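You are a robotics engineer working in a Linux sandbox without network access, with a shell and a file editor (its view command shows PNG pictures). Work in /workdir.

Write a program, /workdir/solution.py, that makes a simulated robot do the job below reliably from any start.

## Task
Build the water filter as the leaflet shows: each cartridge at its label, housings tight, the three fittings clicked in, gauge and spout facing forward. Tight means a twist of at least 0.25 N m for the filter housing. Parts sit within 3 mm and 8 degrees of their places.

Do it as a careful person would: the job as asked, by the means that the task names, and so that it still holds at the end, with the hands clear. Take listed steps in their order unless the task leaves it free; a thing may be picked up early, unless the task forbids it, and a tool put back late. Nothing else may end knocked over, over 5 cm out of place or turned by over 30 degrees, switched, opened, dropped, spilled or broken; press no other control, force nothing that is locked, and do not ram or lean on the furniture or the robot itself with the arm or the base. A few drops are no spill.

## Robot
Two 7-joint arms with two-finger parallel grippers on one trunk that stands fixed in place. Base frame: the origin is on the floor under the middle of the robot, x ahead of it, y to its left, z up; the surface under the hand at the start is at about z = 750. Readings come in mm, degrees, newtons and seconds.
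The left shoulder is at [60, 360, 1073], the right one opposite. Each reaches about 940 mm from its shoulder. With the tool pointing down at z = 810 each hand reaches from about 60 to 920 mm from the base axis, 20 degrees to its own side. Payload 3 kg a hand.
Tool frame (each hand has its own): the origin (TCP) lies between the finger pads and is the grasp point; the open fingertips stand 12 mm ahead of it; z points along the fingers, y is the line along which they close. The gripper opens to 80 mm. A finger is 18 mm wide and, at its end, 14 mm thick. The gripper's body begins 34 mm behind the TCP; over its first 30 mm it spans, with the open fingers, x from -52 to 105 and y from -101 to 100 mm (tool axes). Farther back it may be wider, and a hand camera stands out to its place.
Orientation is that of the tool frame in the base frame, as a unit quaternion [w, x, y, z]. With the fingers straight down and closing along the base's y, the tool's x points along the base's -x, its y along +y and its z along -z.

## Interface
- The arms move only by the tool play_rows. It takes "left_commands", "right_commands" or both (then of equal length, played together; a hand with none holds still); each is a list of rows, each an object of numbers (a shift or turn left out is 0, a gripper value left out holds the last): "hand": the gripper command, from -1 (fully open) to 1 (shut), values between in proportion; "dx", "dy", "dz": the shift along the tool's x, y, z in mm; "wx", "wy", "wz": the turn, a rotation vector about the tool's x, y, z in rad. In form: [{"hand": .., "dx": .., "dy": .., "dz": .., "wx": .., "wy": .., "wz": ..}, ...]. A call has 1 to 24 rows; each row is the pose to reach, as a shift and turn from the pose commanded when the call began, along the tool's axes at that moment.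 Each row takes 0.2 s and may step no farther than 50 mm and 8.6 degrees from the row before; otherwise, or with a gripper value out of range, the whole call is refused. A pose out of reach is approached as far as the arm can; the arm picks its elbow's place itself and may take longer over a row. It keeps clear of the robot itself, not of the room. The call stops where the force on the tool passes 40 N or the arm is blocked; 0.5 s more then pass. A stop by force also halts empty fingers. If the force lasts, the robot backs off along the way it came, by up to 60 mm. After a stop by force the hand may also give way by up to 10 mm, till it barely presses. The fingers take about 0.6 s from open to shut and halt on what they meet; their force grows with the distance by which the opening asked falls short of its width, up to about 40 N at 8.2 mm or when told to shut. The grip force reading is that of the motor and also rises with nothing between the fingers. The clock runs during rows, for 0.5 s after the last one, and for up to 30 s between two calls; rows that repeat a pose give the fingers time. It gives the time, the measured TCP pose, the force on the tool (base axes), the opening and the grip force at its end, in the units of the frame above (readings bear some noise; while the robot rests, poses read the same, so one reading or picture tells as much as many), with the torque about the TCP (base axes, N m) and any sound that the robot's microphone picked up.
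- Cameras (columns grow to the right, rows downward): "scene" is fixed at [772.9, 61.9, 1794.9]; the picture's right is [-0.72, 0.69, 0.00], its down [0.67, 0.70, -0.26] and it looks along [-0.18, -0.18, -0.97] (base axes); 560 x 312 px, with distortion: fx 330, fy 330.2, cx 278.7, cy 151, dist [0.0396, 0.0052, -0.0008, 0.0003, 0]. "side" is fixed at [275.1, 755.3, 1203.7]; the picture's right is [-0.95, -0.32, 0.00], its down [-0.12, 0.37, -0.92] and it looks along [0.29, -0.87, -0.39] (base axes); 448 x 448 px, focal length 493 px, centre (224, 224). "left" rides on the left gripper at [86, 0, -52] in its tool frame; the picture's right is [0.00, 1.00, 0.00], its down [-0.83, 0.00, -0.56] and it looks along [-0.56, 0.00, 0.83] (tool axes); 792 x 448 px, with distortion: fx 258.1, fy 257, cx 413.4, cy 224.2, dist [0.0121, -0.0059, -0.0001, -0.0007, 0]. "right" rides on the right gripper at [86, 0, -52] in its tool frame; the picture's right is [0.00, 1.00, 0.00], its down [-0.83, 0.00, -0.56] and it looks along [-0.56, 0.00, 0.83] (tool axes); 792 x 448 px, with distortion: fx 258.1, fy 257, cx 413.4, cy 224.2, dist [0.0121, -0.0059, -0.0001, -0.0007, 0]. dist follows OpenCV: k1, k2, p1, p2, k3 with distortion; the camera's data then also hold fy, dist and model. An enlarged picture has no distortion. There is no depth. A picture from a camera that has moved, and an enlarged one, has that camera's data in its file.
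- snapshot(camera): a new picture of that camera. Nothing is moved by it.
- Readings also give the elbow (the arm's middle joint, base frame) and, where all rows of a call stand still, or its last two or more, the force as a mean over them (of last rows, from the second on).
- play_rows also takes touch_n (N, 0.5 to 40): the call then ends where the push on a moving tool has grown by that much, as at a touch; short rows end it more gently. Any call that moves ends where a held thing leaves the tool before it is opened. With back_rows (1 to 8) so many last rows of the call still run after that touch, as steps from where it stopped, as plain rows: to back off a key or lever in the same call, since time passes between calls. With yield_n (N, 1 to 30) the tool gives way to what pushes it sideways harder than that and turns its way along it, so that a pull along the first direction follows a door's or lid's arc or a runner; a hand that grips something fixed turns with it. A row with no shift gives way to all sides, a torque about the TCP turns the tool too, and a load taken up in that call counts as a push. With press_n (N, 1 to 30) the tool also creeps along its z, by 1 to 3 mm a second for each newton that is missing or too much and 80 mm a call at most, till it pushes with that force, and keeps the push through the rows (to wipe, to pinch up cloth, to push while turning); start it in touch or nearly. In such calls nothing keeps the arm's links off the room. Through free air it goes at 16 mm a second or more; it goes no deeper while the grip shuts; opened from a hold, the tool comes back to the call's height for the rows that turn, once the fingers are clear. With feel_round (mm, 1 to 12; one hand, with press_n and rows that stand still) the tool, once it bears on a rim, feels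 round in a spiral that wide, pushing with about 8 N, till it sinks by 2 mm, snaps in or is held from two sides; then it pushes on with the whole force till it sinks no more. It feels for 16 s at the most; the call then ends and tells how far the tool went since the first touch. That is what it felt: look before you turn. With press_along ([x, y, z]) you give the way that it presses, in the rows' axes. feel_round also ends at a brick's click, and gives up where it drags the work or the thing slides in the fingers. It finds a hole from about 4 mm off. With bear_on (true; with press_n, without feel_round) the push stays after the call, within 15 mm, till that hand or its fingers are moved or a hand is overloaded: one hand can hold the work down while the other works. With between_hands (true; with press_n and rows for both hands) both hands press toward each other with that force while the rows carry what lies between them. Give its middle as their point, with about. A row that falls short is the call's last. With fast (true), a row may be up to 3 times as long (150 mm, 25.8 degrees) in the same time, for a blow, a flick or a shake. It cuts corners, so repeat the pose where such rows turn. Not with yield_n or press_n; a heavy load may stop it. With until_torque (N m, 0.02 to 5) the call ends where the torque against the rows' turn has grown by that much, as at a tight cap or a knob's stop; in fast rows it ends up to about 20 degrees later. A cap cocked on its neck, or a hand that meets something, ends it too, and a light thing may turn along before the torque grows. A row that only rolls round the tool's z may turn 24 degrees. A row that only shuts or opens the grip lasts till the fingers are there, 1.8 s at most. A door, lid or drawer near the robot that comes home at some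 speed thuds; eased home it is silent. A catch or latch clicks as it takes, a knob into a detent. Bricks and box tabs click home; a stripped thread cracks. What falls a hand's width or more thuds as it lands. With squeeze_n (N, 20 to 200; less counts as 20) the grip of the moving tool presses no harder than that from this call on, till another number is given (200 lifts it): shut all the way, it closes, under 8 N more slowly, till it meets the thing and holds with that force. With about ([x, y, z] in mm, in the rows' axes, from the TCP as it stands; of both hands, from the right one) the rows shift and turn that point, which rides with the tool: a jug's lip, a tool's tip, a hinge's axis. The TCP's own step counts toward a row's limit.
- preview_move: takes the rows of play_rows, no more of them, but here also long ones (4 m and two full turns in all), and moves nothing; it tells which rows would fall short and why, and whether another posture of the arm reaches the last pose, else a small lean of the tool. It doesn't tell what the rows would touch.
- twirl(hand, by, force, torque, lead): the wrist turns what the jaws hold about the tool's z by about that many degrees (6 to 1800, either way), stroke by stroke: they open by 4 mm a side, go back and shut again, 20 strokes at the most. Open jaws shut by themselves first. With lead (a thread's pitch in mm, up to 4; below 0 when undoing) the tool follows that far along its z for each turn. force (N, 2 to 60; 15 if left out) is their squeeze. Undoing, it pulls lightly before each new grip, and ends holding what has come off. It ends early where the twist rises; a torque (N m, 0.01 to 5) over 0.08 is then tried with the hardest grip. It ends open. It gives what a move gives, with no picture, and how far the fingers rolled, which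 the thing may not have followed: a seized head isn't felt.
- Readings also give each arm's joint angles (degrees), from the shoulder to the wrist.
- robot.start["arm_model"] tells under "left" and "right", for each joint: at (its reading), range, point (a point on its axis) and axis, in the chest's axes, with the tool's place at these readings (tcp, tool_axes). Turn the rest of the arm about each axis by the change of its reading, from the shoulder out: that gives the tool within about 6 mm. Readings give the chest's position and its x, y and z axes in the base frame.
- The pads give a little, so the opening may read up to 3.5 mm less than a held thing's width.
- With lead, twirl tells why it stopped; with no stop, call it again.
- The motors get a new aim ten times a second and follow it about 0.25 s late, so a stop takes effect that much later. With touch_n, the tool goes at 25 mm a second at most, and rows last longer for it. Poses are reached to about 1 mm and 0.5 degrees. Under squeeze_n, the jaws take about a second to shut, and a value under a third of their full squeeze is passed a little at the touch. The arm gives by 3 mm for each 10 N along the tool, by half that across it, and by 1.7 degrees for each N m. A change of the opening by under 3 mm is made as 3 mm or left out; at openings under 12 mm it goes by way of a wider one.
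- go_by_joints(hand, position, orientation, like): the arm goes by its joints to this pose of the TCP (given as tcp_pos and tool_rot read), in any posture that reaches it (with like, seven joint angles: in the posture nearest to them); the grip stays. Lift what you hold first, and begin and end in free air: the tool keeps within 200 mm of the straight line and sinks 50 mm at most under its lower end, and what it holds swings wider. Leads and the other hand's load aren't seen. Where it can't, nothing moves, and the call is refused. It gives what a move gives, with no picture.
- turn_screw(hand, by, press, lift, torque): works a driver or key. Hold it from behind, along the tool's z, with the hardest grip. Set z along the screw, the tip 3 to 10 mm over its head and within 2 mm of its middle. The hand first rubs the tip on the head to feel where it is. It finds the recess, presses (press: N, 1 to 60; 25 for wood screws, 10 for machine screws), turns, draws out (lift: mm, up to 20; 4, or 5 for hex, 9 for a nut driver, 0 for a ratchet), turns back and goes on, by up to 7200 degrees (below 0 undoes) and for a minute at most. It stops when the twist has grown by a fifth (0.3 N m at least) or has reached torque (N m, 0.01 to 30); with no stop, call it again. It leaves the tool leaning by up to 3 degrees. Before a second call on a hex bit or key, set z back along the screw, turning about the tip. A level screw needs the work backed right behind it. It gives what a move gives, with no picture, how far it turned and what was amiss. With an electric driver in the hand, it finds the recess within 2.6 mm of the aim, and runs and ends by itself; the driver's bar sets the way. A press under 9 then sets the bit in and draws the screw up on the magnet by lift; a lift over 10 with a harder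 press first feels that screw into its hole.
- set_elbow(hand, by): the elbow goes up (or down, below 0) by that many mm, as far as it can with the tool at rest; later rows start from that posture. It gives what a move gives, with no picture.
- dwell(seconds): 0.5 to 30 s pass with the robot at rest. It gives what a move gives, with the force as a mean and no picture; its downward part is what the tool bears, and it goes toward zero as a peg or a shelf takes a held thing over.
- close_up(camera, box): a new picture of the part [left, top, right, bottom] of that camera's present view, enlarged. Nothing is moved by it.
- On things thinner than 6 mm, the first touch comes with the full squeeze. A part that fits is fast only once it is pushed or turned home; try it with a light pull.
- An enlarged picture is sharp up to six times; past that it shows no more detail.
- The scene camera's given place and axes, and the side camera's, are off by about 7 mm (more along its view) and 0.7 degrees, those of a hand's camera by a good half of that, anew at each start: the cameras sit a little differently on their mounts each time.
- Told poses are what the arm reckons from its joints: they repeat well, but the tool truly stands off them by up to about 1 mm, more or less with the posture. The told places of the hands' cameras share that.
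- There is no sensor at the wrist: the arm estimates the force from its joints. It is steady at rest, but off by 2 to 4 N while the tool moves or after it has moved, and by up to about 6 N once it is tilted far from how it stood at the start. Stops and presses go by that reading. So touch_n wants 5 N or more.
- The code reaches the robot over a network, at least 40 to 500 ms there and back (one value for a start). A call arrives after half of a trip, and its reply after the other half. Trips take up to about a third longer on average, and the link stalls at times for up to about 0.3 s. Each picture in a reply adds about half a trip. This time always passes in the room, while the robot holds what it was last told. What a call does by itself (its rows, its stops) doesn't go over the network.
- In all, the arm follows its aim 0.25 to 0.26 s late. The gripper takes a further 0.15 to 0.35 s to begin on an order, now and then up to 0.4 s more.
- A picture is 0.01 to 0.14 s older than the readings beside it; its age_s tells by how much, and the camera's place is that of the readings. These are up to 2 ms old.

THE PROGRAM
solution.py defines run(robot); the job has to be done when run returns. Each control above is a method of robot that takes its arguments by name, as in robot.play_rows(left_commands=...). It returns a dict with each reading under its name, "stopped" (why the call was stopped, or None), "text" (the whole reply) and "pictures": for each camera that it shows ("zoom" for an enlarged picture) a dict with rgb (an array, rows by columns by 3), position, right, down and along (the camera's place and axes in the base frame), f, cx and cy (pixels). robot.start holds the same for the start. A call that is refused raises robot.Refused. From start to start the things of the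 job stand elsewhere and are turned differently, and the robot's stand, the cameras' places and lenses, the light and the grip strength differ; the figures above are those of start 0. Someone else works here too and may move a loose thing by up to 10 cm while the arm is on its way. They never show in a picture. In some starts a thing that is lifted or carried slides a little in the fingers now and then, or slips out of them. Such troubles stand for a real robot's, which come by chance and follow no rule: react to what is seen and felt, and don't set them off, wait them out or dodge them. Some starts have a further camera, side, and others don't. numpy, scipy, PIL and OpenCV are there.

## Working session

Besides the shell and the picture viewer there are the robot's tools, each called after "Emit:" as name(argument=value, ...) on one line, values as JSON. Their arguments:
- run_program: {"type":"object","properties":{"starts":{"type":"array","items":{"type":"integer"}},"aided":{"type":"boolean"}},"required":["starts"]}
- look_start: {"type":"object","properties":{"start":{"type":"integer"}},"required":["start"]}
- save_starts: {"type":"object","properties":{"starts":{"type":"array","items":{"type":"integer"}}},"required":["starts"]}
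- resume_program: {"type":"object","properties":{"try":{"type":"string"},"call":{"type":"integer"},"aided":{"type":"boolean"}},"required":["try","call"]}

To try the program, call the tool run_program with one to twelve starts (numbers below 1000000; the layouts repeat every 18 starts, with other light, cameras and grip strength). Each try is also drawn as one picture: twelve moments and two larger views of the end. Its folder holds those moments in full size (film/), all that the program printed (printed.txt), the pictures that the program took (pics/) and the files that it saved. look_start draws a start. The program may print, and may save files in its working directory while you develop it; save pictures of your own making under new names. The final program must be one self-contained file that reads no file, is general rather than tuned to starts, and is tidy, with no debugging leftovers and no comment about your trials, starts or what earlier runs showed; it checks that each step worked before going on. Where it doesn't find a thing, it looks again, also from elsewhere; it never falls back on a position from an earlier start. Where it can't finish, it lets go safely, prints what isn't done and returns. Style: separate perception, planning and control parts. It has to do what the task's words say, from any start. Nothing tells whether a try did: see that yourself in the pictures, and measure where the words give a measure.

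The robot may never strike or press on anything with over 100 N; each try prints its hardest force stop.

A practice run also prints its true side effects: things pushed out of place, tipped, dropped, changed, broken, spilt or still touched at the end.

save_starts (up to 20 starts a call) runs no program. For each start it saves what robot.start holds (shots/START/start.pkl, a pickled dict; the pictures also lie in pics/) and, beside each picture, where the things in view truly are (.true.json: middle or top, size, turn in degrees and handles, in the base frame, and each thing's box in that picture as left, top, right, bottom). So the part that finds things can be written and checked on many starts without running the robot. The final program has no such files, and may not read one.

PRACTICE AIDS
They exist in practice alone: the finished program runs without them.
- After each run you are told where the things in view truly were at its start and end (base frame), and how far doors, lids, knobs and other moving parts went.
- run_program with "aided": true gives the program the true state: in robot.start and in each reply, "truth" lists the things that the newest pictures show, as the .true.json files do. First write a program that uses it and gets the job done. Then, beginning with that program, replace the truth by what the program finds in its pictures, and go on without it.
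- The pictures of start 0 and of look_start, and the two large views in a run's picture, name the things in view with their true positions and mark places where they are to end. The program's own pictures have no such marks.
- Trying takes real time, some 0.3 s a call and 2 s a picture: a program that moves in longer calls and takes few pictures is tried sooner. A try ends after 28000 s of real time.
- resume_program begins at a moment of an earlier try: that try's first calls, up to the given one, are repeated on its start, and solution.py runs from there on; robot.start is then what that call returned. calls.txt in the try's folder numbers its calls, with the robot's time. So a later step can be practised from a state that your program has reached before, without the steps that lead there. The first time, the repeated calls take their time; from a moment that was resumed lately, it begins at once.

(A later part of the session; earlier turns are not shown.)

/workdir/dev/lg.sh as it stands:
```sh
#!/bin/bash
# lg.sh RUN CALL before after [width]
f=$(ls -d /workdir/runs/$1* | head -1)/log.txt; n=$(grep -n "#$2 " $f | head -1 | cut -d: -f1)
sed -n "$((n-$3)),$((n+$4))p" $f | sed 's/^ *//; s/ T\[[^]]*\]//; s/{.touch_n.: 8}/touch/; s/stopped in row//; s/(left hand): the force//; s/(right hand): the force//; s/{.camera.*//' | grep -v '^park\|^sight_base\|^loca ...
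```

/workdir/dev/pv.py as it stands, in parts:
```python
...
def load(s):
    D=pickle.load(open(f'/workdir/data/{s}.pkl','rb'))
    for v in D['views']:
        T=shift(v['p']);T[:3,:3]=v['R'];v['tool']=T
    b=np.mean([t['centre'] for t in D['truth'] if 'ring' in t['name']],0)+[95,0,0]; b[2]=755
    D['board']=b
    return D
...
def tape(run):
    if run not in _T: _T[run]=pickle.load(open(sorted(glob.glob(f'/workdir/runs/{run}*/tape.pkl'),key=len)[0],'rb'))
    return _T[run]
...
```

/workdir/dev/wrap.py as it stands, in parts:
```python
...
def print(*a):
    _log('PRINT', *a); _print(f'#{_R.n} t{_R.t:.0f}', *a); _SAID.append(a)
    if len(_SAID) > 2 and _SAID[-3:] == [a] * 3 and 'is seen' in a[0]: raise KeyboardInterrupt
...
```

Emit:
run_program(starts=[90,91,92,93,94,95,96,97,98,99,102,103])

```text
start 90: the program ran to its end; ended at 1596 s after 819 calls; force stops 0; side effects: none; picture: runs/033_start90/film.png
truly, at the start (base frame, mm): sealing ring middle [495.0, 50.0, 765.0], turned -90.0 degrees; sediment cartridge middle [777.0, 129.0, 791.0], turned -172.0 degrees; end cap middle [625.0, 260.0, 761.0], turned -90.0 degrees; sealing ring middle [495.0, -35.0, 765.0], turned -90.0 degrees; carbon cartridge middle [630.0, 180.0, 793.0], turned -90.0 degrees; end cap middle [545.0, 265.0, 761.0], turned -90.0 degrees; sealing ring middle [495.0, -120.0, 765.0], turned -90.0 degrees; mineral cartridge middle [710.0, 260.0, 793.0], turned -90.0 degrees; end cap middle [545.0, 180.0, 761.0], turned -90.0 degrees; filter housing middle [713.0, -259.0, 783.0], turned -133.0 degrees; filter housing middle [710.0, -372.0, 782.0], turned -90.0 degrees; filter housing middle [570.0, -325.0, 783.0], turned 81.0 degrees; hose connector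 middle [462.0, 178.0, 763.0], turned -89.0 degrees; pressure gauge middle [480.0, 251.0, 763.0], turned 67.0 degrees; spout middle [492.0, -270.0, 815.0], turned -90.0 degrees; old toothbrush middle [680.0, -510.0, 758.0], turned -86.0 degrees
truly, at the end (base frame, mm): sealing ring middle [658.0, 48.0, 783.0], turned -85.0 degrees; sediment cartridge middle [657.0, 48.0, 833.0], turned 157.0 degrees; end cap middle [656.0, -38.0, 868.0], turned -129.0 degrees; sealing ring middle [658.0, -38.0, 783.0], turned -99.0 degrees; carbon cartridge middle [657.0, -38.0, 833.0], turned -110.0 degrees; end cap middle [657.0, 47.0, 868.0], turned -140.0 degrees; sealing ring middle [657.0, -122.0, 783.0], turned -100.0 degrees; mineral cartridge middle [656.0, -123.0, 833.0], turned -120.0 degrees; end cap middle [656.0, -123.0, 868.0], turned -80.0 degrees; filter housing middle [657.0, -123.0, 833.0], turned -71.0 degrees; filter housing middle [657.0, -38.0, 833.0], turned -64.0 degrees; filter housing middle [658.0, 47.0, 833.0], turned -136.0 degrees; hose connector middle [624.0, 102.0, 805.0], turned 86.0 degrees; pressure gauge middle [678.0, 102.0, 813.0], turned -90.0 degrees; spout middle [596.0, -177.0, 842.0], turned -91.0 degrees; spray bottle trigger middle [681.0, -657.0, 975.0], turned to -0.0 degrees (shut 0.0, open 20.0)
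truly, parts that move: spray bottle trigger turns from 0 (shut) to 20 (open) degrees: -0 at the start, -0 to -0 on the way, -0 at the end; red hot water paddle turns from 0 (shut) to 20 (open) degrees: -0 at the start, -0 to -0 on the way, -0 at the end
#255 t397 Setback: the fingers did not close on the housing.
#316 t542 Setback: a part slipped out of the fingers.
#616 t1180 Setback: the gauge is not where it was.
#638 t1246 Setback: the gauge is not where it was.
#819 t1596 The water filter is built.
calls 819 pics 168 t 1596 cpu 335

start 91: the program ran to its end; ended at 934 s after 561 calls; force stops 1, the hardest at 40 N; side effects: none; picture: runs/033_start91/film.png
truly, at the start (base frame, mm): sealing ring middle [495.0, 0.0, 765.0], turned -90.0 degrees; sediment cartridge middle [840.0, 94.0, 788.0], turned -134.0 degrees; end cap middle [640.0, 207.0, 761.0], turned 28.0 degrees; sealing ring middle [495.0, -85.0, 765.0], turned -90.0 degrees; carbon cartridge middle [630.0, 130.0, 793.0], turned -90.0 degrees; end cap middle [530.0, 201.0, 761.0], turned 41.0 degrees; sealing ring middle [495.0, -170.0, 765.0], turned -90.0 degrees; mineral cartridge middle [726.0, 221.0, 793.0], turned 45.0 degrees; end cap middle [545.0, 130.0, 761.0], turned -90.0 degrees; filter housing middle [700.0, -300.0, 802.0], turned -90.0 degrees; filter housing middle [700.0, -385.0, 802.0], turned -90.0 degrees; filter housing middle [620.0, -342.0, 802.0], turned -90.0 degrees; hose connector middle [442.0, 109.0, 763.0], turned -84.0 degrees; pressure gauge middle [455.0, 192.0, 763.0], turned -97.0 degrees; spout middle [492.0, -320.0, 815.0], turned -90.0 degrees; red hot water paddle middle [954.0, 100.0, 950.0], turned to -0.0 degrees (shut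 0.0, open 20.0)
truly, at the end (base frame, mm): sealing ring middle [657.0, -1.0, 783.0], turned -83.0 degrees; sediment cartridge middle [658.0, -1.0, 833.0], turned -155.0 degrees; end cap middle [657.0, -85.0, 868.0], turned -4.0 degrees; sealing ring middle [657.0, -85.0, 783.0], turned -100.0 degrees; carbon cartridge middle [657.0, -85.0, 833.0], turned -111.0 degrees; end cap middle [657.0, 0.0, 868.0], turned 11.0 degrees; sealing ring middle [657.0, -171.0, 783.0], turned -92.0 degrees; mineral cartridge middle [656.0, -170.0, 833.0], turned 55.0 degrees; end cap middle [656.0, -170.0, 868.0], turned -131.0 degrees; filter housing middle [658.0, 0.0, 833.0], turned -100.0 degrees; filter housing middle [657.0, -170.0, 833.0], turned -48.0 degrees; filter housing middle [657.0, -85.0, 833.0], turned -70.0 degrees; hose connector middle [624.0, 55.0, 805.0], turned 99.0 degrees; pressure gauge middle [678.0, 55.0, 813.0], turned -90.0 degrees; spout middle [596.0, -225.0, 842.0], turned -90.0 degrees; spray bottle trigger middle [680.0, -708.0, 975.0], turned to -0.0 degrees (shut 0.0, open 20.0)
truly, parts that move: red hot water paddle turns from 0 (shut) to 20 (open) degrees: -0 at the start, -0 to -0 on the way, -0 at the end; spray bottle trigger turns from 0 (shut) to 20 (open) degrees: -0 at the start, -0 to -0 on the way, -0 at the end; blue cold water paddle turns from 0 (shut) to 20 (open) degrees: -0 at the start, -0 to -0 on the way, -0 at the end
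#520 t867 Setback: the left arm fell short of its aim.
#521 t868 Setback: the left arm fell short of its aim.
#561 t934 The water filter is built.
calls 561 pics 111 t 934 cpu 104

start 92: the program ran to its end; ended at 1091 s after 584 calls; force stops 0; side effects: none; picture: runs/033_start92/film.png
truly, at the start (base frame, mm): sealing ring middle [595.0, 50.0, 765.0], turned -90.0 degrees; sediment cartridge middle [871.0, 126.0, 791.0], turned 124.0 degrees; end cap middle [725.0, 260.0, 761.0], turned -90.0 degrees; sealing ring middle [595.0, -35.0, 765.0], turned -90.0 degrees; carbon cartridge middle [730.0, 180.0, 793.0], turned -90.0 degrees; end cap middle [645.0, 265.0, 761.0], turned -90.0 degrees; sealing ring middle [595.0, -120.0, 765.0], turned -90.0 degrees; mineral cartridge middle [810.0, 260.0, 793.0], turned -90.0 degrees; end cap middle [645.0, 180.0, 761.0], turned -90.0 degrees; filter housing middle [800.0, -250.0, 802.0], turned -90.0 degrees; filter housing middle [794.0, -356.0, 783.0], turned -169.0 degrees; filter housing middle [681.0, -310.0, 783.0], turned -145.0 degrees; hose connector middle [554.0, 262.0, 763.0], turned -34.0 degrees; pressure gauge middle [565.0, 220.0, 787.0], turned -90.0 degrees; spout middle [592.0, -270.0, 815.0], turned -90.0 degrees; filter kit board middle [690.0, -35.0, 759.0], turned -90.0 degrees
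truly, at the end (base frame, mm): sealing ring middle [760.0, 51.0, 783.0], turned -90.0 degrees; sediment cartridge middle [759.0, 50.0, 833.0], turned 84.0 degrees; end cap middle [760.0, -34.0, 868.0], turned -170.0 degrees; sealing ring middle [760.0, -35.0, 783.0], turned -76.0 degrees; carbon cartridge middle [760.0, -34.0, 833.0], turned -140.0 degrees; end cap middle [760.0, 49.0, 868.0], turned -129.0 degrees; sealing ring middle [760.0, -120.0, 783.0], turned -97.0 degrees; mineral cartridge middle [760.0, -119.0, 833.0], turned -60.0 degrees; end cap middle [760.0, -119.0, 868.0], turned -72.0 degrees; filter housing middle [760.0, 50.0, 833.0], turned -18.0 degrees; filter housing middle [760.0, -120.0, 833.0], turned -90.0 degrees; filter housing middle [760.0, -35.0, 833.0], turned -79.0 degrees; hose connector middle [726.0, 105.0, 805.0], turned 109.0 degrees; pressure gauge middle [780.0, 105.0, 813.0], turned -90.0 degrees; spout middle [699.0, -174.0, 842.0], turned -91.0 degrees
truly, parts that move: red hot water paddle turns from 0 (shut) to 20 (open) degrees: -0 at the start, -0 to -0 on the way, -0 at the end
#313 t556 Setback: a part slipped out of the fingers.
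#583 t1091 The water filter is built.
calls 583 pics 113 t 1091 cpu 132

start 93: the program ran to its end; ended at 962 s after 587 calls; force stops 0; side effects: none; picture: runs/033_start93/film.png
truly, at the start (base frame, mm): sealing ring middle [495.0, 150.0, 765.0], turned -90.0 degrees; sediment cartridge middle [750.0, 221.0, 793.0], turned 136.0 degrees; end cap middle [632.0, 370.0, 761.0], turned 87.0 degrees; sealing ring middle [495.0, 65.0, 765.0], turned -90.0 degrees; carbon cartridge middle [630.0, 280.0, 793.0], turned -90.0 degrees; end cap middle [560.0, 354.0, 761.0], turned -30.0 degrees; sealing ring middle [495.0, -20.0, 765.0], turned -90.0 degrees; mineral cartridge middle [710.0, 360.0, 793.0], turned -90.0 degrees; end cap middle [544.0, 220.0, 761.0], turned -170.0 degrees; filter housing middle [700.0, -150.0, 802.0], turned -90.0 degrees; filter housing middle [730.0, -232.0, 783.0], turned -87.0 degrees; filter housing middle [584.0, -190.0, 783.0], turned 21.0 degrees; hose connector middle [568.0, 292.0, 763.0], turned 11.0 degrees; pressure gauge middle [465.0, 320.0, 787.0], turned -90.0 degrees; spout middle [492.0, -170.0, 815.0], turned -90.0 degrees; leaflet middle [870.0, -175.0, 883.0], turned -90.0 degrees
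truly, at the end (base frame, mm): sealing ring middle [657.0, -19.0, 783.0], turned -97.0 degrees; sediment cartridge middle [657.0, 150.0, 833.0], turned 106.0 degrees; end cap middle [656.0, -20.0, 868.0], turned 45.0 degrees; sealing ring middle [658.0, 150.0, 783.0], turned -72.0 degrees; carbon cartridge middle [657.0, 65.0, 833.0], turned -120.0 degrees; end cap middle [658.0, 66.0, 868.0], turned -129.0 degrees; sealing ring middle [657.0, 65.0, 783.0], turned -84.0 degrees; mineral cartridge middle [656.0, -19.0, 833.0], turned -120.0 degrees; end cap middle [658.0, 150.0, 868.0], turned 150.0 degrees; filter housing middle [657.0, 150.0, 833.0], turned -99.0 degrees; filter housing middle [657.0, -20.0, 833.0], turned -44.0 degrees; filter housing middle [657.0, 65.0, 833.0], turned -79.0 degrees; hose connector middle [624.0, 205.0, 805.0], turned 99.0 degrees; pressure gauge middle [678.0, 205.0, 813.0], turned -90.0 degrees; spout middle [596.0, -75.0, 842.0], turned -90.0 degrees; spray bottle trigger middle [680.0, -558.0, 975.0], turned to -0.0 degrees (shut 0.0, open 20.0)
truly, parts that move: spray bottle trigger turns from 0 (shut) to 20 (open) degrees: -0 at the start, -0 to -0 on the way, -0 at the end; red hot water paddle turns from 0 (shut) to 20 (open) degrees: -0 at the start, -0 to -0 on the way, -0 at the end
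#587 t962 The water filter is built.
calls 587 pics 113 t 962 cpu 111

start 94: the program ran to its end; ended at 1207 s after 666 calls; force stops 0; side effects: none; picture: runs/033_start94/film.png
truly, at the start (base frame, mm): sealing ring middle [645.0, 100.0, 765.0], turned -90.0 degrees; sediment cartridge middle [922.0, 216.0, 791.0], turned 156.0 degrees; end cap middle [775.0, 310.0, 761.0], turned -90.0 degrees; sealing ring middle [645.0, 15.0, 765.0], turned -90.0 degrees; carbon cartridge middle [780.0, 230.0, 793.0], turned -90.0 degrees; end cap middle [695.0, 315.0, 761.0], turned -90.0 degrees; sealing ring middle [645.0, -70.0, 765.0], turned -90.0 degrees; mineral cartridge middle [860.0, 310.0, 793.0], turned -90.0 degrees; end cap middle [695.0, 230.0, 761.0], turned -90.0 degrees; filter housing middle [850.0, -200.0, 802.0], turned -90.0 degrees; filter housing middle [854.0, -271.0, 783.0], turned -27.0 degrees; filter housing middle [770.0, -242.0, 802.0], turned -90.0 degrees; hose connector middle [613.0, 217.0, 763.0], turned 82.0 degrees; pressure gauge middle [634.0, 322.0, 763.0], turned 78.0 degrees; spout middle [642.0, -220.0, 815.0], turned -90.0 degrees; filter kit board middle [740.0, 15.0, 759.0], turned -90.0 degrees
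truly, at the end (base frame, mm): sealing ring middle [806.0, 16.0, 783.0], turned -40.0 degrees; sediment cartridge middle [806.0, 100.0, 833.0], turned 80.0 degrees; end cap middle [805.0, -69.0, 868.0], turned -70.0 degrees; sealing ring middle [807.0, 101.0, 783.0], turned -81.0 degrees; carbon cartridge middle [805.0, 16.0, 833.0], turned -110.0 degrees; end cap middle [806.0, 100.0, 868.0], turned -140.0 degrees; sealing ring middle [806.0, -69.0, 783.0], turned -93.0 degrees; mineral cartridge middle [805.0, -69.0, 833.0], turned -59.0 degrees; end cap middle [805.0, 16.0, 868.0], turned -151.0 degrees; filter housing middle [806.0, 15.0, 833.0], turned -39.0 degrees; filter housing middle [805.0, -70.0, 833.0], turned -70.0 degrees; filter housing middle [806.0, 100.0, 833.0], turned -111.0 degrees; hose connector middle [772.0, 156.0, 805.0], turned 121.0 degrees; pressure gauge middle [826.0, 155.0, 813.0], turned -91.0 degrees; spout middle [745.0, -124.0, 842.0], turned -90.0 degrees
truly, parts that move: red hot water paddle turns from 0 (shut) to 20 (open) degrees: -0 at the start, -0 to -0 on the way, -0 at the end
#666 t1207 The water filter is built.
calls 666 pics 117 t 1207 cpu 121

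start 95: the program ran to its end; ended at 1181 s after 650 calls; force stops 0; side effects: none; picture: runs/033_start95/film.png
truly, at the start (base frame, mm): sealing ring middle [595.0, 50.0, 765.0], turned -90.0 degrees; sediment cartridge middle [840.0, 144.0, 793.0], turned 147.0 degrees; end cap middle [725.0, 260.0, 761.0], turned -90.0 degrees; sealing ring middle [595.0, -35.0, 765.0], turned -90.0 degrees; carbon cartridge middle [730.0, 180.0, 793.0], turned -90.0 degrees; end cap middle [645.0, 265.0, 761.0], turned -90.0 degrees; sealing ring middle [595.0, -120.0, 765.0], turned -90.0 degrees; mineral cartridge middle [810.0, 260.0, 793.0], turned -90.0 degrees; end cap middle [609.0, 134.0, 761.0], turned -140.0 degrees; filter housing middle [817.0, -258.0, 783.0], turned -65.0 degrees; filter housing middle [800.0, -335.0, 802.0], turned -90.0 degrees; filter housing middle [702.0, -316.0, 783.0], turned 41.0 degrees; hose connector middle [597.0, 203.0, 763.0], turned -80.0 degrees; pressure gauge middle [558.0, 255.0, 763.0], turned -102.0 degrees; spout middle [592.0, -270.0, 815.0], turned -90.0 degrees; filter kit board middle [690.0, -35.0, 759.0], turned -90.0 degrees
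truly, at the end (base frame, mm): sealing ring middle [757.0, 50.0, 783.0], turned -93.0 degrees; sediment cartridge middle [757.0, 49.0, 833.0], turned 127.0 degrees; end cap middle [756.0, -35.0, 868.0], turned -111.0 degrees; sealing ring middle [758.0, -35.0, 783.0], turned -121.0 degrees; carbon cartridge middle [757.0, -35.0, 833.0], turned -150.0 degrees; end cap middle [756.0, 49.0, 868.0], turned -160.0 degrees; sealing ring middle [757.0, -121.0, 783.0], turned -92.0 degrees; mineral cartridge middle [757.0, -121.0, 833.0], turned -60.0 degrees; end cap middle [756.0, -120.0, 868.0], turned -120.0 degrees; filter housing middle [757.0, -121.0, 833.0], turned -105.0 degrees; filter housing middle [757.0, 49.0, 833.0], turned -50.0 degrees; filter housing middle [757.0, -36.0, 833.0], turned -77.0 degrees; hose connector middle [723.0, 105.0, 805.0], turned 121.0 degrees; pressure gauge middle [777.0, 104.0, 813.0], turned -91.0 degrees; spout middle [696.0, -175.0, 842.0], turned -90.0 degrees
truly, parts that move: red hot water paddle turns from 0 (shut) to 20 (open) degrees: -0 at the start, -0 to -0 on the way, -0 at the end
#212 t350 Setback: the fingers did not close on the cap.
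#650 t1181 The water filter is built.
calls 650 pics 125 t 1181 cpu 147

start 96: the program ran to its end; ended at 1136 s after 621 calls; force stops 0; side effects: none; picture: runs/033_start96/film.png
truly, at the start (base frame, mm): sealing ring middle [645.0, 150.0, 765.0], turned -90.0 degrees; sediment cartridge middle [886.0, 238.0, 793.0], turned 3.0 degrees; end cap middle [791.0, 353.0, 761.0], turned 103.0 degrees; sealing ring middle [645.0, 65.0, 765.0], turned -90.0 degrees; carbon cartridge middle [780.0, 280.0, 793.0], turned -90.0 degrees; end cap middle [695.0, 365.0, 761.0], turned -90.0 degrees; sealing ring middle [645.0, -20.0, 765.0], turned -90.0 degrees; mineral cartridge middle [860.0, 360.0, 793.0], turned -90.0 degrees; end cap middle [695.0, 280.0, 761.0], turned -90.0 degrees; filter housing middle [850.0, -150.0, 802.0], turned -90.0 degrees; filter housing middle [850.0, -235.0, 802.0], turned -90.0 degrees; filter housing middle [770.0, -192.0, 802.0], turned -90.0 degrees; hose connector middle [627.0, 215.0, 763.0], turned -94.0 degrees; pressure gauge middle [615.0, 320.0, 787.0], turned -90.0 degrees; spout middle [642.0, -170.0, 815.0], turned -90.0 degrees; filter kit board middle [740.0, 65.0, 759.0], turned -90.0 degrees
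truly, at the end (base frame, mm): sealing ring middle [808.0, -21.0, 783.0], turned -161.0 degrees; sediment cartridge middle [809.0, 149.0, 833.0], turned -27.0 degrees; end cap middle [808.0, -21.0, 868.0], turned 123.0 degrees; sealing ring middle [808.0, 150.0, 783.0], turned -75.0 degrees; carbon cartridge middle [808.0, 64.0, 833.0], turned -120.0 degrees; end cap middle [809.0, 150.0, 868.0], turned 130.0 degrees; sealing ring middle [808.0, 64.0, 783.0], turned -64.0 degrees; mineral cartridge middle [807.0, -21.0, 833.0], turned -120.0 degrees; end cap middle [808.0, 64.0, 868.0], turned -51.0 degrees; filter housing middle [807.0, -21.0, 833.0], turned -119.0 degrees; filter housing middle [808.0, 64.0, 833.0], turned -110.0 degrees; filter housing middle [808.0, 149.0, 833.0], turned -100.0 degrees; hose connector middle [775.0, 204.0, 805.0], turned 98.0 degrees; pressure gauge middle [829.0, 204.0, 813.0], turned -90.0 degrees; spout middle [747.0, -75.0, 842.0], turned -91.0 degrees; spray bottle trigger middle [830.0, -558.0, 975.0], turned to -0.0 degrees (shut 0.0, open 20.0)
truly, parts that move: red hot water paddle turns from 0 (shut) to 20 (open) degrees: -0 at the start, -0 to -0 on the way, -0 at the end; spray bottle trigger turns from 0 (shut) to 20 (open) degrees: -0 at the start, -0 to -0 on the way, -0 at the end
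#409 t732 Setback: the housing is not where it was.
#621 t1136 The water filter is built.
calls 621 pics 112 t 1136 cpu 136

start 97: the program ran to its end; ended at 1026 s after 578 calls; force stops 0; side effects: none; picture: runs/033_start97/film.png
truly, at the start (base frame, mm): sealing ring middle [495.0, 100.0, 765.0], turned -90.0 degrees; sediment cartridge middle [859.0, 197.0, 788.0], turned -163.0 degrees; end cap middle [641.0, 283.0, 761.0], turned -58.0 degrees; sealing ring middle [495.0, 15.0, 765.0], turned -90.0 degrees; carbon cartridge middle [613.0, 213.0, 793.0], turned 92.0 degrees; end cap middle [545.0, 315.0, 761.0], turned -90.0 degrees; sealing ring middle [495.0, -70.0, 765.0], turned -90.0 degrees; mineral cartridge middle [710.0, 310.0, 793.0], turned -90.0 degrees; end cap middle [535.0, 244.0, 761.0], turned 43.0 degrees; filter housing middle [700.0, -200.0, 802.0], turned -90.0 degrees; filter housing middle [700.0, -285.0, 802.0], turned -90.0 degrees; filter housing middle [600.0, -269.0, 783.0], turned -47.0 degrees; hose connector middle [494.0, 154.0, 763.0], turned -106.0 degrees; pressure gauge middle [429.0, 290.0, 763.0], turned 14.0 degrees; spout middle [493.0, -220.0, 815.0], turned -90.0 degrees; filter kit board middle [590.0, 15.0, 759.0], turned -90.0 degrees
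truly, at the end (base frame, mm): sealing ring middle [657.0, -71.0, 783.0], turned -48.0 degrees; sediment cartridge middle [658.0, 99.0, 833.0], turned 137.0 degrees; end cap middle [657.0, -71.0, 868.0], turned -58.0 degrees; sealing ring middle [657.0, 100.0, 783.0], turned -71.0 degrees; carbon cartridge middle [656.0, 14.0, 833.0], turned 72.0 degrees; end cap middle [657.0, 99.0, 868.0], turned -120.0 degrees; sealing ring middle [657.0, 15.0, 783.0], turned -91.0 degrees; mineral cartridge middle [657.0, -71.0, 833.0], turned -130.0 degrees; end cap middle [656.0, 14.0, 868.0], turned 63.0 degrees; filter housing middle [657.0, 99.0, 833.0], turned -97.0 degrees; filter housing middle [657.0, 14.0, 833.0], turned -60.0 degrees; filter housing middle [657.0, -71.0, 833.0], turned -66.0 degrees; hose connector middle [623.0, 154.0, 805.0], turned 100.0 degrees; pressure gauge middle [677.0, 154.0, 813.0], turned -90.0 degrees; spout middle [596.0, -126.0, 842.0], turned -90.0 degrees; spray bottle trigger middle [681.0, -607.0, 975.0], turned to -0.0 degrees (shut 0.0, open 20.0)
truly, parts that move: spray bottle trigger turns from 0 (shut) to 20 (open) degrees: -0 at the start, -0 to -0 on the way, -0 at the end; red hot water paddle turns from 0 (shut) to 20 (open) degrees: -0 at the start, -0 to -0 on the way, -0 at the end
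#578 t1026 The water filter is built.
calls 578 pics 112 t 1026 cpu 113

start 98: the program ran to its end; ended at 1052 s after 586 calls; force stops 0; side effects: none; picture: runs/033_start98/film.png
truly, at the start (base frame, mm): sealing ring middle [595.0, 150.0, 765.0], turned -90.0 degrees; sediment cartridge middle [874.0, 263.0, 791.0], turned 127.0 degrees; end cap middle [744.0, 362.0, 761.0], turned 119.0 degrees; sealing ring middle [595.0, 65.0, 765.0], turned -90.0 degrees; carbon cartridge middle [716.0, 291.0, 793.0], turned -9.0 degrees; end cap middle [645.0, 365.0, 761.0], turned -90.0 degrees; sealing ring middle [595.0, -20.0, 765.0], turned -90.0 degrees; mineral cartridge middle [810.0, 360.0, 793.0], turned -90.0 degrees; end cap middle [645.0, 280.0, 761.0], turned -90.0 degrees; filter housing middle [800.0, -150.0, 802.0], turned -90.0 degrees; filter housing middle [800.0, -235.0, 802.0], turned -90.0 degrees; filter housing middle [678.0, -206.0, 783.0], turned 113.0 degrees; hose connector middle [627.0, 203.0, 763.0], turned -9.0 degrees; pressure gauge middle [592.0, 311.0, 763.0], turned -25.0 degrees; spout middle [592.0, -170.0, 815.0], turned -90.0 degrees; filter base middle [742.0, 65.0, 783.0], turned -90.0 degrees
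truly, at the end (base frame, mm): sealing ring middle [757.0, 150.0, 783.0], turned -88.0 degrees; sediment cartridge middle [756.0, 150.0, 833.0], turned 76.0 degrees; end cap middle [755.0, -20.0, 868.0], turned 78.0 degrees; sealing ring middle [756.0, 64.0, 783.0], turned -80.0 degrees; carbon cartridge middle [756.0, 65.0, 833.0], turned -40.0 degrees; end cap middle [756.0, 150.0, 868.0], turned -140.0 degrees; sealing ring middle [756.0, -20.0, 783.0], turned -50.0 degrees; mineral cartridge middle [755.0, -20.0, 833.0], turned -120.0 degrees; end cap middle [755.0, 65.0, 868.0], turned -90.0 degrees; filter housing middle [756.0, 65.0, 833.0], turned -100.0 degrees; filter housing middle [756.0, 150.0, 833.0], turned -117.0 degrees; filter housing middle [756.0, -20.0, 833.0], turned -72.0 degrees; hose connector middle [723.0, 205.0, 805.0], turned 94.0 degrees; pressure gauge middle [777.0, 205.0, 813.0], turned -90.0 degrees; spout middle [695.0, -75.0, 842.0], turned -90.0 degrees; spray bottle trigger middle [780.0, -558.0, 975.0], turned to -0.0 degrees (shut 0.0, open 20.0)
truly, parts that move: red hot water paddle turns from 0 (shut) to 20 (open) degrees: -0 at the start, -0 to -0 on the way, -0 at the end; spray bottle trigger turns from 0 (shut) to 20 (open) degrees: -0 at the start, -0 to -0 on the way, -0 at the end; blue cold water paddle turns from 0 (shut) to 20 (open) degrees: -0 at the start, -0 to -0 on the way, -0 at the end
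#586 t1052 The water filter is built.
calls 586 pics 115 t 1052 cpu 119

start 99: the program ran to its end; ended at 1117 s after 651 calls; force stops 0; side effects: none; picture: runs/033_start99/film.png
truly, at the start (base frame, mm): sealing ring middle [545.0, 100.0, 765.0], turned -90.0 degrees; sediment cartridge middle [822.0, 248.0, 791.0], turned 177.0 degrees; end cap middle [566.0, 219.0, 761.0], turned 128.0 degrees; sealing ring middle [545.0, 15.0, 765.0], turned -90.0 degrees; carbon cartridge middle [680.0, 230.0, 793.0], turned -90.0 degrees; end cap middle [595.0, 315.0, 761.0], turned -90.0 degrees; sealing ring middle [545.0, -70.0, 765.0], turned -90.0 degrees; mineral cartridge middle [760.0, 310.0, 793.0], turned -90.0 degrees; end cap middle [489.0, 201.0, 761.0], turned -154.0 degrees; filter housing middle [750.0, -200.0, 802.0], turned -90.0 degrees; filter housing middle [750.0, -285.0, 802.0], turned -90.0 degrees; filter housing middle [670.0, -242.0, 802.0], turned -90.0 degrees; hose connector middle [548.0, -148.0, 763.0], turned 34.0 degrees; pressure gauge middle [480.0, 266.0, 763.0], turned 28.0 degrees; spout middle [542.0, -220.0, 815.0], turned -90.0 degrees; spray bottle trigger middle [731.0, -607.0, 975.0], turned to -0.0 degrees (shut 0.0, open 20.0)
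truly, at the end (base frame, mm): sealing ring middle [708.0, 100.0, 783.0], turned -89.0 degrees; sediment cartridge middle [707.0, 100.0, 833.0], turned 144.0 degrees; end cap middle [707.0, 15.0, 868.0], turned 89.0 degrees; sealing ring middle [708.0, -70.0, 783.0], turned -68.0 degrees; carbon cartridge middle [708.0, 15.0, 833.0], turned -120.0 degrees; end cap middle [707.0, -70.0, 868.0], turned -40.0 degrees; sealing ring middle [708.0, 15.0, 783.0], turned -97.0 degrees; mineral cartridge middle [707.0, -69.0, 833.0], turned -110.0 degrees; end cap middle [707.0, 100.0, 868.0], turned -155.0 degrees; filter housing middle [707.0, 15.0, 833.0], turned -98.0 degrees; filter housing middle [707.0, -70.0, 833.0], turned -58.0 degrees; filter housing middle [708.0, 100.0, 833.0], turned -69.0 degrees; hose connector middle [674.0, 155.0, 805.0], turned 109.0 degrees; pressure gauge middle [728.0, 155.0, 813.0], turned -90.0 degrees; spout middle [647.0, -125.0, 842.0], turned -90.0 degrees; spray bottle trigger middle [731.0, -607.0, 975.0], turned to -0.0 degrees (shut 0.0, open 20.0)
truly, parts that move: spray bottle trigger turns from 0 (shut) to 20 (open) degrees: -0 at the start, -0 to -0 on the way, -0 at the end; red hot water paddle turns from 0 (shut) to 20 (open) degrees: -0 at the start, -0 to -0 on the way, -0 at the end
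#73 t136 Setback: a part slipped out of the fingers.
#125 t232 Setback: a part slipped out of the fingers.
#179 t334 Setback: the fingers did not close on the mineral.
#651 t1117 The water filter is built.
calls 651 pics 130 t 1117 cpu 194

start 102: the program ran to its end; ended at 963 s after 560 calls; force stops 0; side effects: none; picture: runs/033_start102/film.png
truly, at the start (base frame, mm): sealing ring middle [595.0, 150.0, 765.0], turned -90.0 degrees; sediment cartridge middle [905.0, 286.0, 788.0], turned 30.0 degrees; end cap middle [732.0, 370.0, 761.0], turned 0.0 degrees; sealing ring middle [595.0, 65.0, 765.0], turned -90.0 degrees; carbon cartridge middle [742.0, 294.0, 793.0], turned 118.0 degrees; end cap middle [645.0, 365.0, 761.0], turned -90.0 degrees; sealing ring middle [595.0, -20.0, 765.0], turned -90.0 degrees; mineral cartridge middle [810.0, 360.0, 793.0], turned -90.0 degrees; end cap middle [645.0, 280.0, 761.0], turned -90.0 degrees; filter housing middle [800.0, -150.0, 802.0], turned -90.0 degrees; filter housing middle [800.0, -235.0, 802.0], turned -90.0 degrees; filter housing middle [709.0, -213.0, 783.0], turned 145.0 degrees; hose connector middle [662.0, 221.0, 763.0], turned -48.0 degrees; pressure gauge middle [565.0, 320.0, 787.0], turned -90.0 degrees; spout middle [592.0, -170.0, 815.0], turned -90.0 degrees; filter kit board middle [690.0, 65.0, 759.0], turned -90.0 degrees
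truly, at the end (base frame, mm): sealing ring middle [758.0, 151.0, 783.0], turned -91.0 degrees; sediment cartridge middle [759.0, 150.0, 833.0], turned -30.0 degrees; end cap middle [757.0, -20.0, 868.0], turned -80.0 degrees; sealing ring middle [758.0, 65.0, 783.0], turned -84.0 degrees; carbon cartridge middle [758.0, 65.0, 833.0], turned 88.0 degrees; end cap middle [758.0, 150.0, 868.0], turned -130.0 degrees; sealing ring middle [757.0, -20.0, 783.0], turned -56.0 degrees; mineral cartridge middle [757.0, -20.0, 833.0], turned -120.0 degrees; end cap middle [757.0, 65.0, 868.0], turned -80.0 degrees; filter housing middle [758.0, 65.0, 833.0], turned -97.0 degrees; filter housing middle [758.0, 150.0, 833.0], turned -117.0 degrees; filter housing middle [758.0, -20.0, 833.0], turned -69.0 degrees; hose connector middle [724.0, 205.0, 805.0], turned 121.0 degrees; pressure gauge middle [778.0, 205.0, 813.0], turned -90.0 degrees; spout middle [697.0, -75.0, 842.0], turned -90.0 degrees; spray bottle trigger middle [780.0, -558.0, 975.0], turned to -0.0 degrees (shut 0.0, open 20.0)
truly, parts that move: spray bottle trigger turns from 0 (shut) to 20 (open) degrees: -0 at the start, -0 to -0 on the way, -0 at the end; red hot water paddle turns from 0 (shut) to 20 (open) degrees: -0 at the start, -0 to -0 on the way, -0 at the end
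#560 t963 The water filter is built.
calls 560 pics 108 t 963 cpu 103

start 103: the program ran to its end; ended at 938 s after 549 calls; force stops 0; side effects: none; picture: runs/033_start103/film.png
truly, at the start (base frame, mm): sealing ring middle [495.0, 150.0, 765.0], turned -90.0 degrees; sediment cartridge middle [770.0, 275.0, 792.0], turned -78.0 degrees; end cap middle [604.0, 362.0, 761.0], turned 0.0 degrees; sealing ring middle [495.0, 65.0, 765.0], turned -90.0 degrees; carbon cartridge middle [598.0, 274.0, 793.0], turned -113.0 degrees; end cap middle [545.0, 365.0, 761.0], turned -90.0 degrees; sealing ring middle [495.0, -20.0, 765.0], turned -90.0 degrees; mineral cartridge middle [727.0, 368.0, 793.0], turned -65.0 degrees; end cap middle [528.0, 296.0, 761.0], turned 5.0 degrees; filter housing middle [700.0, -150.0, 802.0], turned -90.0 degrees; filter housing middle [715.0, -218.0, 783.0], turned -179.0 degrees; filter housing middle [620.0, -192.0, 802.0], turned -90.0 degrees; hose connector middle [436.0, 219.0, 763.0], turned -45.0 degrees; pressure gauge middle [465.0, 320.0, 787.0], turned -90.0 degrees; spout middle [492.0, -170.0, 815.0], turned -90.0 degrees; leaflet middle [870.0, -175.0, 883.0], turned -90.0 degrees
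truly, at the end (base frame, mm): sealing ring middle [658.0, -20.0, 783.0], turned -113.0 degrees; sediment cartridge middle [659.0, 151.0, 833.0], turned -135.0 degrees; end cap middle [658.0, -20.0, 868.0], turned -40.0 degrees; sealing ring middle [658.0, 150.0, 783.0], turned -77.0 degrees; carbon cartridge middle [658.0, 65.0, 833.0], turned -144.0 degrees; end cap middle [658.0, 66.0, 868.0], turned 150.0 degrees; sealing ring middle [658.0, 64.0, 783.0], turned -84.0 degrees; mineral cartridge middle [658.0, -20.0, 833.0], turned -95.0 degrees; end cap middle [659.0, 151.0, 868.0], turned -36.0 degrees; filter housing middle [659.0, 150.0, 833.0], turned 143.0 degrees; filter housing middle [658.0, -20.0, 833.0], turned -48.0 degrees; filter housing middle [658.0, 65.0, 833.0], turned -68.0 degrees; hose connector middle [625.0, 205.0, 805.0], turned 109.0 degrees; pressure gauge middle [679.0, 205.0, 813.0], turned -90.0 degrees; spout middle [598.0, -75.0, 842.0], turned -89.0 degrees; spray bottle trigger middle [681.0, -557.0, 975.0], turned to -0.0 degrees (shut 0.0, open 20.0)
truly, parts that move: spray bottle trigger turns from 0 (shut) to 20 (open) degrees: -0 at the start, -0 to -0 on the way, -0 at the end; red hot water paddle turns from 0 (shut) to 20 (open) degrees: -0 at the start, -0 to -0 on the way, -0 at the end; blue cold water paddle turns from 0 (shut) to 20 (open) degrees: -0 at the start, -0 to -0 on the way, -0 at the end
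#377 t616 Setback: the housing is not where it was.
#549 t938 The water filter is built.
calls 549 pics 111 t 938 cpu 110
```

```bash
cd /workdir; grep -n "STOP.*40\|stopped.*40\|passed 40" runs/033_start91/log.txt | cut -c1-250; grep -n "40" runs/033_start91/calls.txt | head -0; python - <<'E'
import pickle
T=pickle.load(open('/workdir/runs/033_start91/tape.pkl','rb'))
n=0
for name,k,r in T['tape']:
    if isinstance(r,str): continue
    n+=1
    if r.get('stopped') and 'touch_n' not in k and 'until_torque' not in k and 'press_n' not in k: print(n,r['stopped'],r['left_ft_force'],r['right_ft_force'])
    if 518<=n<=524: print(n,name,r['left_joint angles'],r['left_elbow'],r['left_tcp_pos'],r['text'][:300].replace('\n',' | '))
E
dev/lg.sh 033_start91 520 22 8 240
```

```text
518 play_rows [-10.0, 56.5, 25.8, 93.2, -124.5, -25.1, 61.7] [366.1, 378.1, 1186.1] [621.5, 61.4, 812.5] t: 862.9 | left_tcp_pos: [621.5, 61.4, 812.5] | left_tool_rot: [0.315, 0.531, 0.754, -0.223] | left_ft_force: [-2.3, -2.9, 0.4] | left_mean force: [-2.87, -2.0, 0.72] | left_ft_torque: [0.15, -0.18, 0.36] | left_grip_width: 27.7 | left_grasp_force: 0.0 | left_joint angles: [-10.0, 56.5, 25.8, 93.2, -124.5, -25.1, 6
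519 play_rows [-13.5, 51.8, 26.6, 98.3, -124.3, -26.2, 60.8] [353.9, 392.0, 1210.0] [613.5, 84.0, 836.9] t: 864.1 | left_tcp_pos: [613.5, 84.0, 836.9] | left_tool_rot: [0.315, 0.531, 0.754, -0.223] | left_ft_force: [-1.3, -3.8, 0.4] | left_ft_torque: [0.39, -0.07, 0.25] | left_grip_width: 27.7 | left_grasp_force: 0.0 | left_joint angles: [-13.5, 51.8, 26.6, 98.3, -124.3, -26.2, 60.8] | left_elbow: [353.9, 392.0, 1210.
520 play_rows [-19.6, 29.8, 29.6, 109.4, -155.3, -32.6, 118.8] [279.9, 395.1, 1310.8] [550.9, 182.4, 916.3] t: 866.9 | left_tcp_pos: [550.9, 182.4, 916.3] | left_tool_rot: [0.183, 0.38, 0.887, -0.189] | left_ft_force: [0.2, -2.4, 1.4] | left_ft_torque: [0.31, 0.05, 0.02] | left_grip_width: 27.7 | left_grasp_force: 0.0 | left_joint angles: [-19.6, 29.8, 29.6, 109.4, -155.3, -32.6, 118.8] | left_elbow: [279.9, 395.1, 1310.
521 play_rows [-20.7, 28.2, 30.6, 110.3, -153.8, -32.7, 117.6] [273.0, 396.0, 1317.9] [550.0, 180.2, 928.4] t: 868.0 | left_tcp_pos: [550.0, 180.2, 928.4] | left_tool_rot: [0.192, 0.382, 0.884, -0.191] | left_ft_force: [-0.2, -1.6, 0.6] | left_ft_torque: [0.03, 0.09, 0.03] | left_grip_width: 27.7 | left_grasp_force: 0.1 | left_joint angles: [-20.7, 28.2, 30.6, 110.3, -153.8, -32.7, 117.6] | left_elbow: [273.0, 396.0, 131
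522 play_rows [-24.1, 26.9, 34.5, 111.1, -155.3, -32.6, 119.0] [265.1, 400.8, 1324.0] [547.9, 180.6, 941.6] t: 869.0 | left_tcp_pos: [547.9, 180.6, 941.6] | left_tool_rot: [0.2, 0.383, 0.881, -0.189] | left_ft_force: [-1.0, -2.2, -0.6] | left_ft_torque: [0.06, -0.1, 0.04] | left_grip_width: 27.7 | left_grasp_force: 0.1 | left_joint angles: [-24.1, 26.9, 34.5, 111.1, -155.3, -32.6, 119.0] | left_elbow: [265.1, 400.8, 1324
523 play_rows [-24.1, 26.9, 34.5, 111.1, -155.3, -32.6, 119.0] [265.1, 400.8, 1324.0] [548.0, 180.4, 941.7] t: 869.8 | left_tcp_pos: [548.0, 180.4, 941.7] | left_tool_rot: [0.2, 0.383, 0.881, -0.189] | left_ft_force: [-1.0, -2.4, -0.4] | left_ft_torque: [0.1, -0.08, 0.07] | left_grip_width: 27.7 | left_grasp_force: 0.0 | left_joint angles: [-24.1, 26.9, 34.5, 111.1, -155.3, -32.6, 119.0] | left_elbow: [265.1, 400.8, 1324
524 go_by_joints [-33.3, -36.3, 27.3, 148.1, 17.2, 65.8, -17.9] [-25.9, 257.9, 1371.0] [430.0, 379.9, 1080.6] t: 874.7 | left_tcp_pos: [430.0, 379.9, 1080.6] | left_tool_rot: [0.002, -0.001, 1.0, 0.002] | left_ft_force: [0.4, -1.4, 0.2] | left_ft_torque: [0.23, 0.11, -0.02] | left_grip_width: 27.7 | left_grasp_force: 0.0 | left_joint angles: [-33.3, -36.3, 27.3, 148.1, 17.2, 65.8, -17.9] | left_elbow: [-25.9, 257.9, 1371.0
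= [658.3 -84.5 781.2 z[0.004, 0.0, 1.0] yaw-0.3] s0.64
= [624.8 55.8 783.3 z[0.004, 0.0, 1.0] yaw-70.3]
#507 t848 l 2r dx17.29 dy0.81 dz-17.46  -> [621.8, 62.1, 887.4] F[-1.4, -1.8, 1.2] w14.7 
#508 t852 l 20r dx56.99 dy-0.17 dz56.71 touch -> [621.0, 62.3, 818.9] F[-2.8, -2.7, -2.8] w14.7 STOP  17 
#509 t854 l 6r dx8.05 dy0.10 dz8.72 wy-0.01 touch -> [620.8, 62.6, 818.3] F[-2.7, -1.9, -1.2] w14.7 STOP  3  
face_forward(left, [624.8 55.8 783.3 z[0.004, 0.0, 1.0] yaw-70.3])
push_down()
#510 t855 l 2r dx1.42 dy-0.01 dz1.40  -> [620.9, 62.5, 818.3] F[-6.1, 0.1, 4.0] w14.7 
#511 t856 l 2r dx1.42 dy-0.01 dz1.40  -> [621.1, 62.6, 817.9] F[-6.9, 1.0, 6.1] w14.7 
#512 t857 l 2r dx1.42 dy-0.01 dz1.40  -> [621.2, 62.6, 817.6] F[-7.0, 0.7, 10.1] w14.7 
#513 t858 l 2r dx1.42 dy-0.01 dz1.40  -> [621.3, 62.3, 816.8] F[-7.3, 0.9, 13.8] w14.7 
#514 t859 l 2r dx1.42 dy-0.01 dz1.40  -> [621.3, 62.3, 816.4] F[-5.9, 1.2, 15.7] w14.7 
#515 t860 l 2r dx1.42 dy-0.01 dz1.40  -> [621.3, 62.5, 816.0] F[-6.1, 1.3, 17.8] w14.7 
#516 t861 l 2r dx1.42 dy-0.01 dz1.40  -> [621.1, 62.2, 812.1] F[-5.8, 0.6, 15.3] w14.7  heard: snap
#517 t862 l 1r dx-5.56 dy0.02 dz-5.47  -> [621.1, 62.1, 812.2] F[-3.7, -0.5, 0.8] w14.7 
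let_go(left, Goal(connector y140 open 0))
#518 t863 l 1r hand0.30  -> [621.5, 61.4, 812.5] F[-2.3, -2.9, 0.4] w27.7 
#519 t864 l 3r dx-0.20 dy-0.03 dz-34.40  -> [613.5, 84.0, 836.9] F[-1.3, -3.8, 0.4] w27.7 
STATE 519 t864 done 14
choose_move()
in_reach(right)
#520 t867 l 20r dx65.47 dy-75.04 dz-411.84 wx-0.49 wy0.69 wz-1.16  -> [550.9, 182.4, 916.3] F[0.2, -2.4, 1.4] w27.7  left hand out of reach, approached as far as the arm can: row 10 (row 10: joint 6, 7 at its end (1 is at the shoulder); sho
PRINT Setback: the left arm fell short of its aim.
make_safe()
#521 t868 l 2r dx-13.70 dy-6.10 dz-23.89 wx0.00 wy-0.00 wz0.01  -> [550.0, 180.2, 928.4] F[-0.2, -1.6, 0.6] w27.7  left hand out of reach, approached as far as the arm can: row 2 (row 2: joint 6, 7 at its end (1 is at the shoulder); short b
PRINT Setback: the left arm fell short of its aim.
make_safe()
#522 t869 l 1r dx-7.18 dy-2.54 dz-13.26 wy-0.00 wz0.01  -> [547.9, 180.6, 941.6] F[-1.0, -2.2, -0.6] w27.7 
#523 t870 l 11r dx126.63 dy10.58 dz-237.28 wx-0.40 wy0.41 wz-0.80  -> [548.0, 180.4, 941.7] F[-1.0, -2.4, -0.4] w27.7  left hand out of reach, approached as far as the arm can: row 1 (row 1: joint 6, 7 at its end (1 is at the shoulder); sho
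unwind([430.0 380.0 1080.0 z[0.0, 0.0, -1.0] yaw180.0])
```

```bash
cd /workdir; cat > dev/st.py <<'E'
import pickle,sys,glob,re,collections
import numpy as np
for d in sorted(glob.glob(f'/workdir/runs/{sys.argv[1]}*')):
    T=pickle.load(open(d+'/tape.pkl','rb'));n=T['n0'];big=[];C=collections.Counter()
    for name,k,r in T['tape']:
        if isinstance(r,str): continue
        n+=1
        s=r.get('stopped')
        if s:
            C[re.sub(r'[\d.]+|left|right','',s)[:90]]+=1
            if 'passed' in s or 'limit' in s or 'blocked' in s: big.append((n,s[:200],{a:b for a,b in k.items() if 'commands' not in a}))
    print(d[-12:],big)
    if len(sys.argv)>2: print(C)
E
python dev/st.py 033_start91 v; python dev/st.py 028_start70
```

```text
/033_start91 [(70, 'stopped in row 23 (right hand): the force on the tool passed its limit at 40 N (the readings are from after the stop); the commanded pose is now the measured one', {'touch_n': 8})]
Counter({'stopped in row  ( hand): the force on the tool changed by as much as was asked; the comman': 23, 'stopped in row  ( hand): the torque grew by the amount asked; the commanded pose is now th': 3, 'stopped in row  ( hand): the force on the tool passed its limit at  N (the readings are fr': 1})
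/028_start70 [(93, 'stopped in row 23 (left hand): the force on the tool passed its limit at 40 N (the readings are from after the stop); the commanded pose is now the measured one', {'touch_n': 8})]
```

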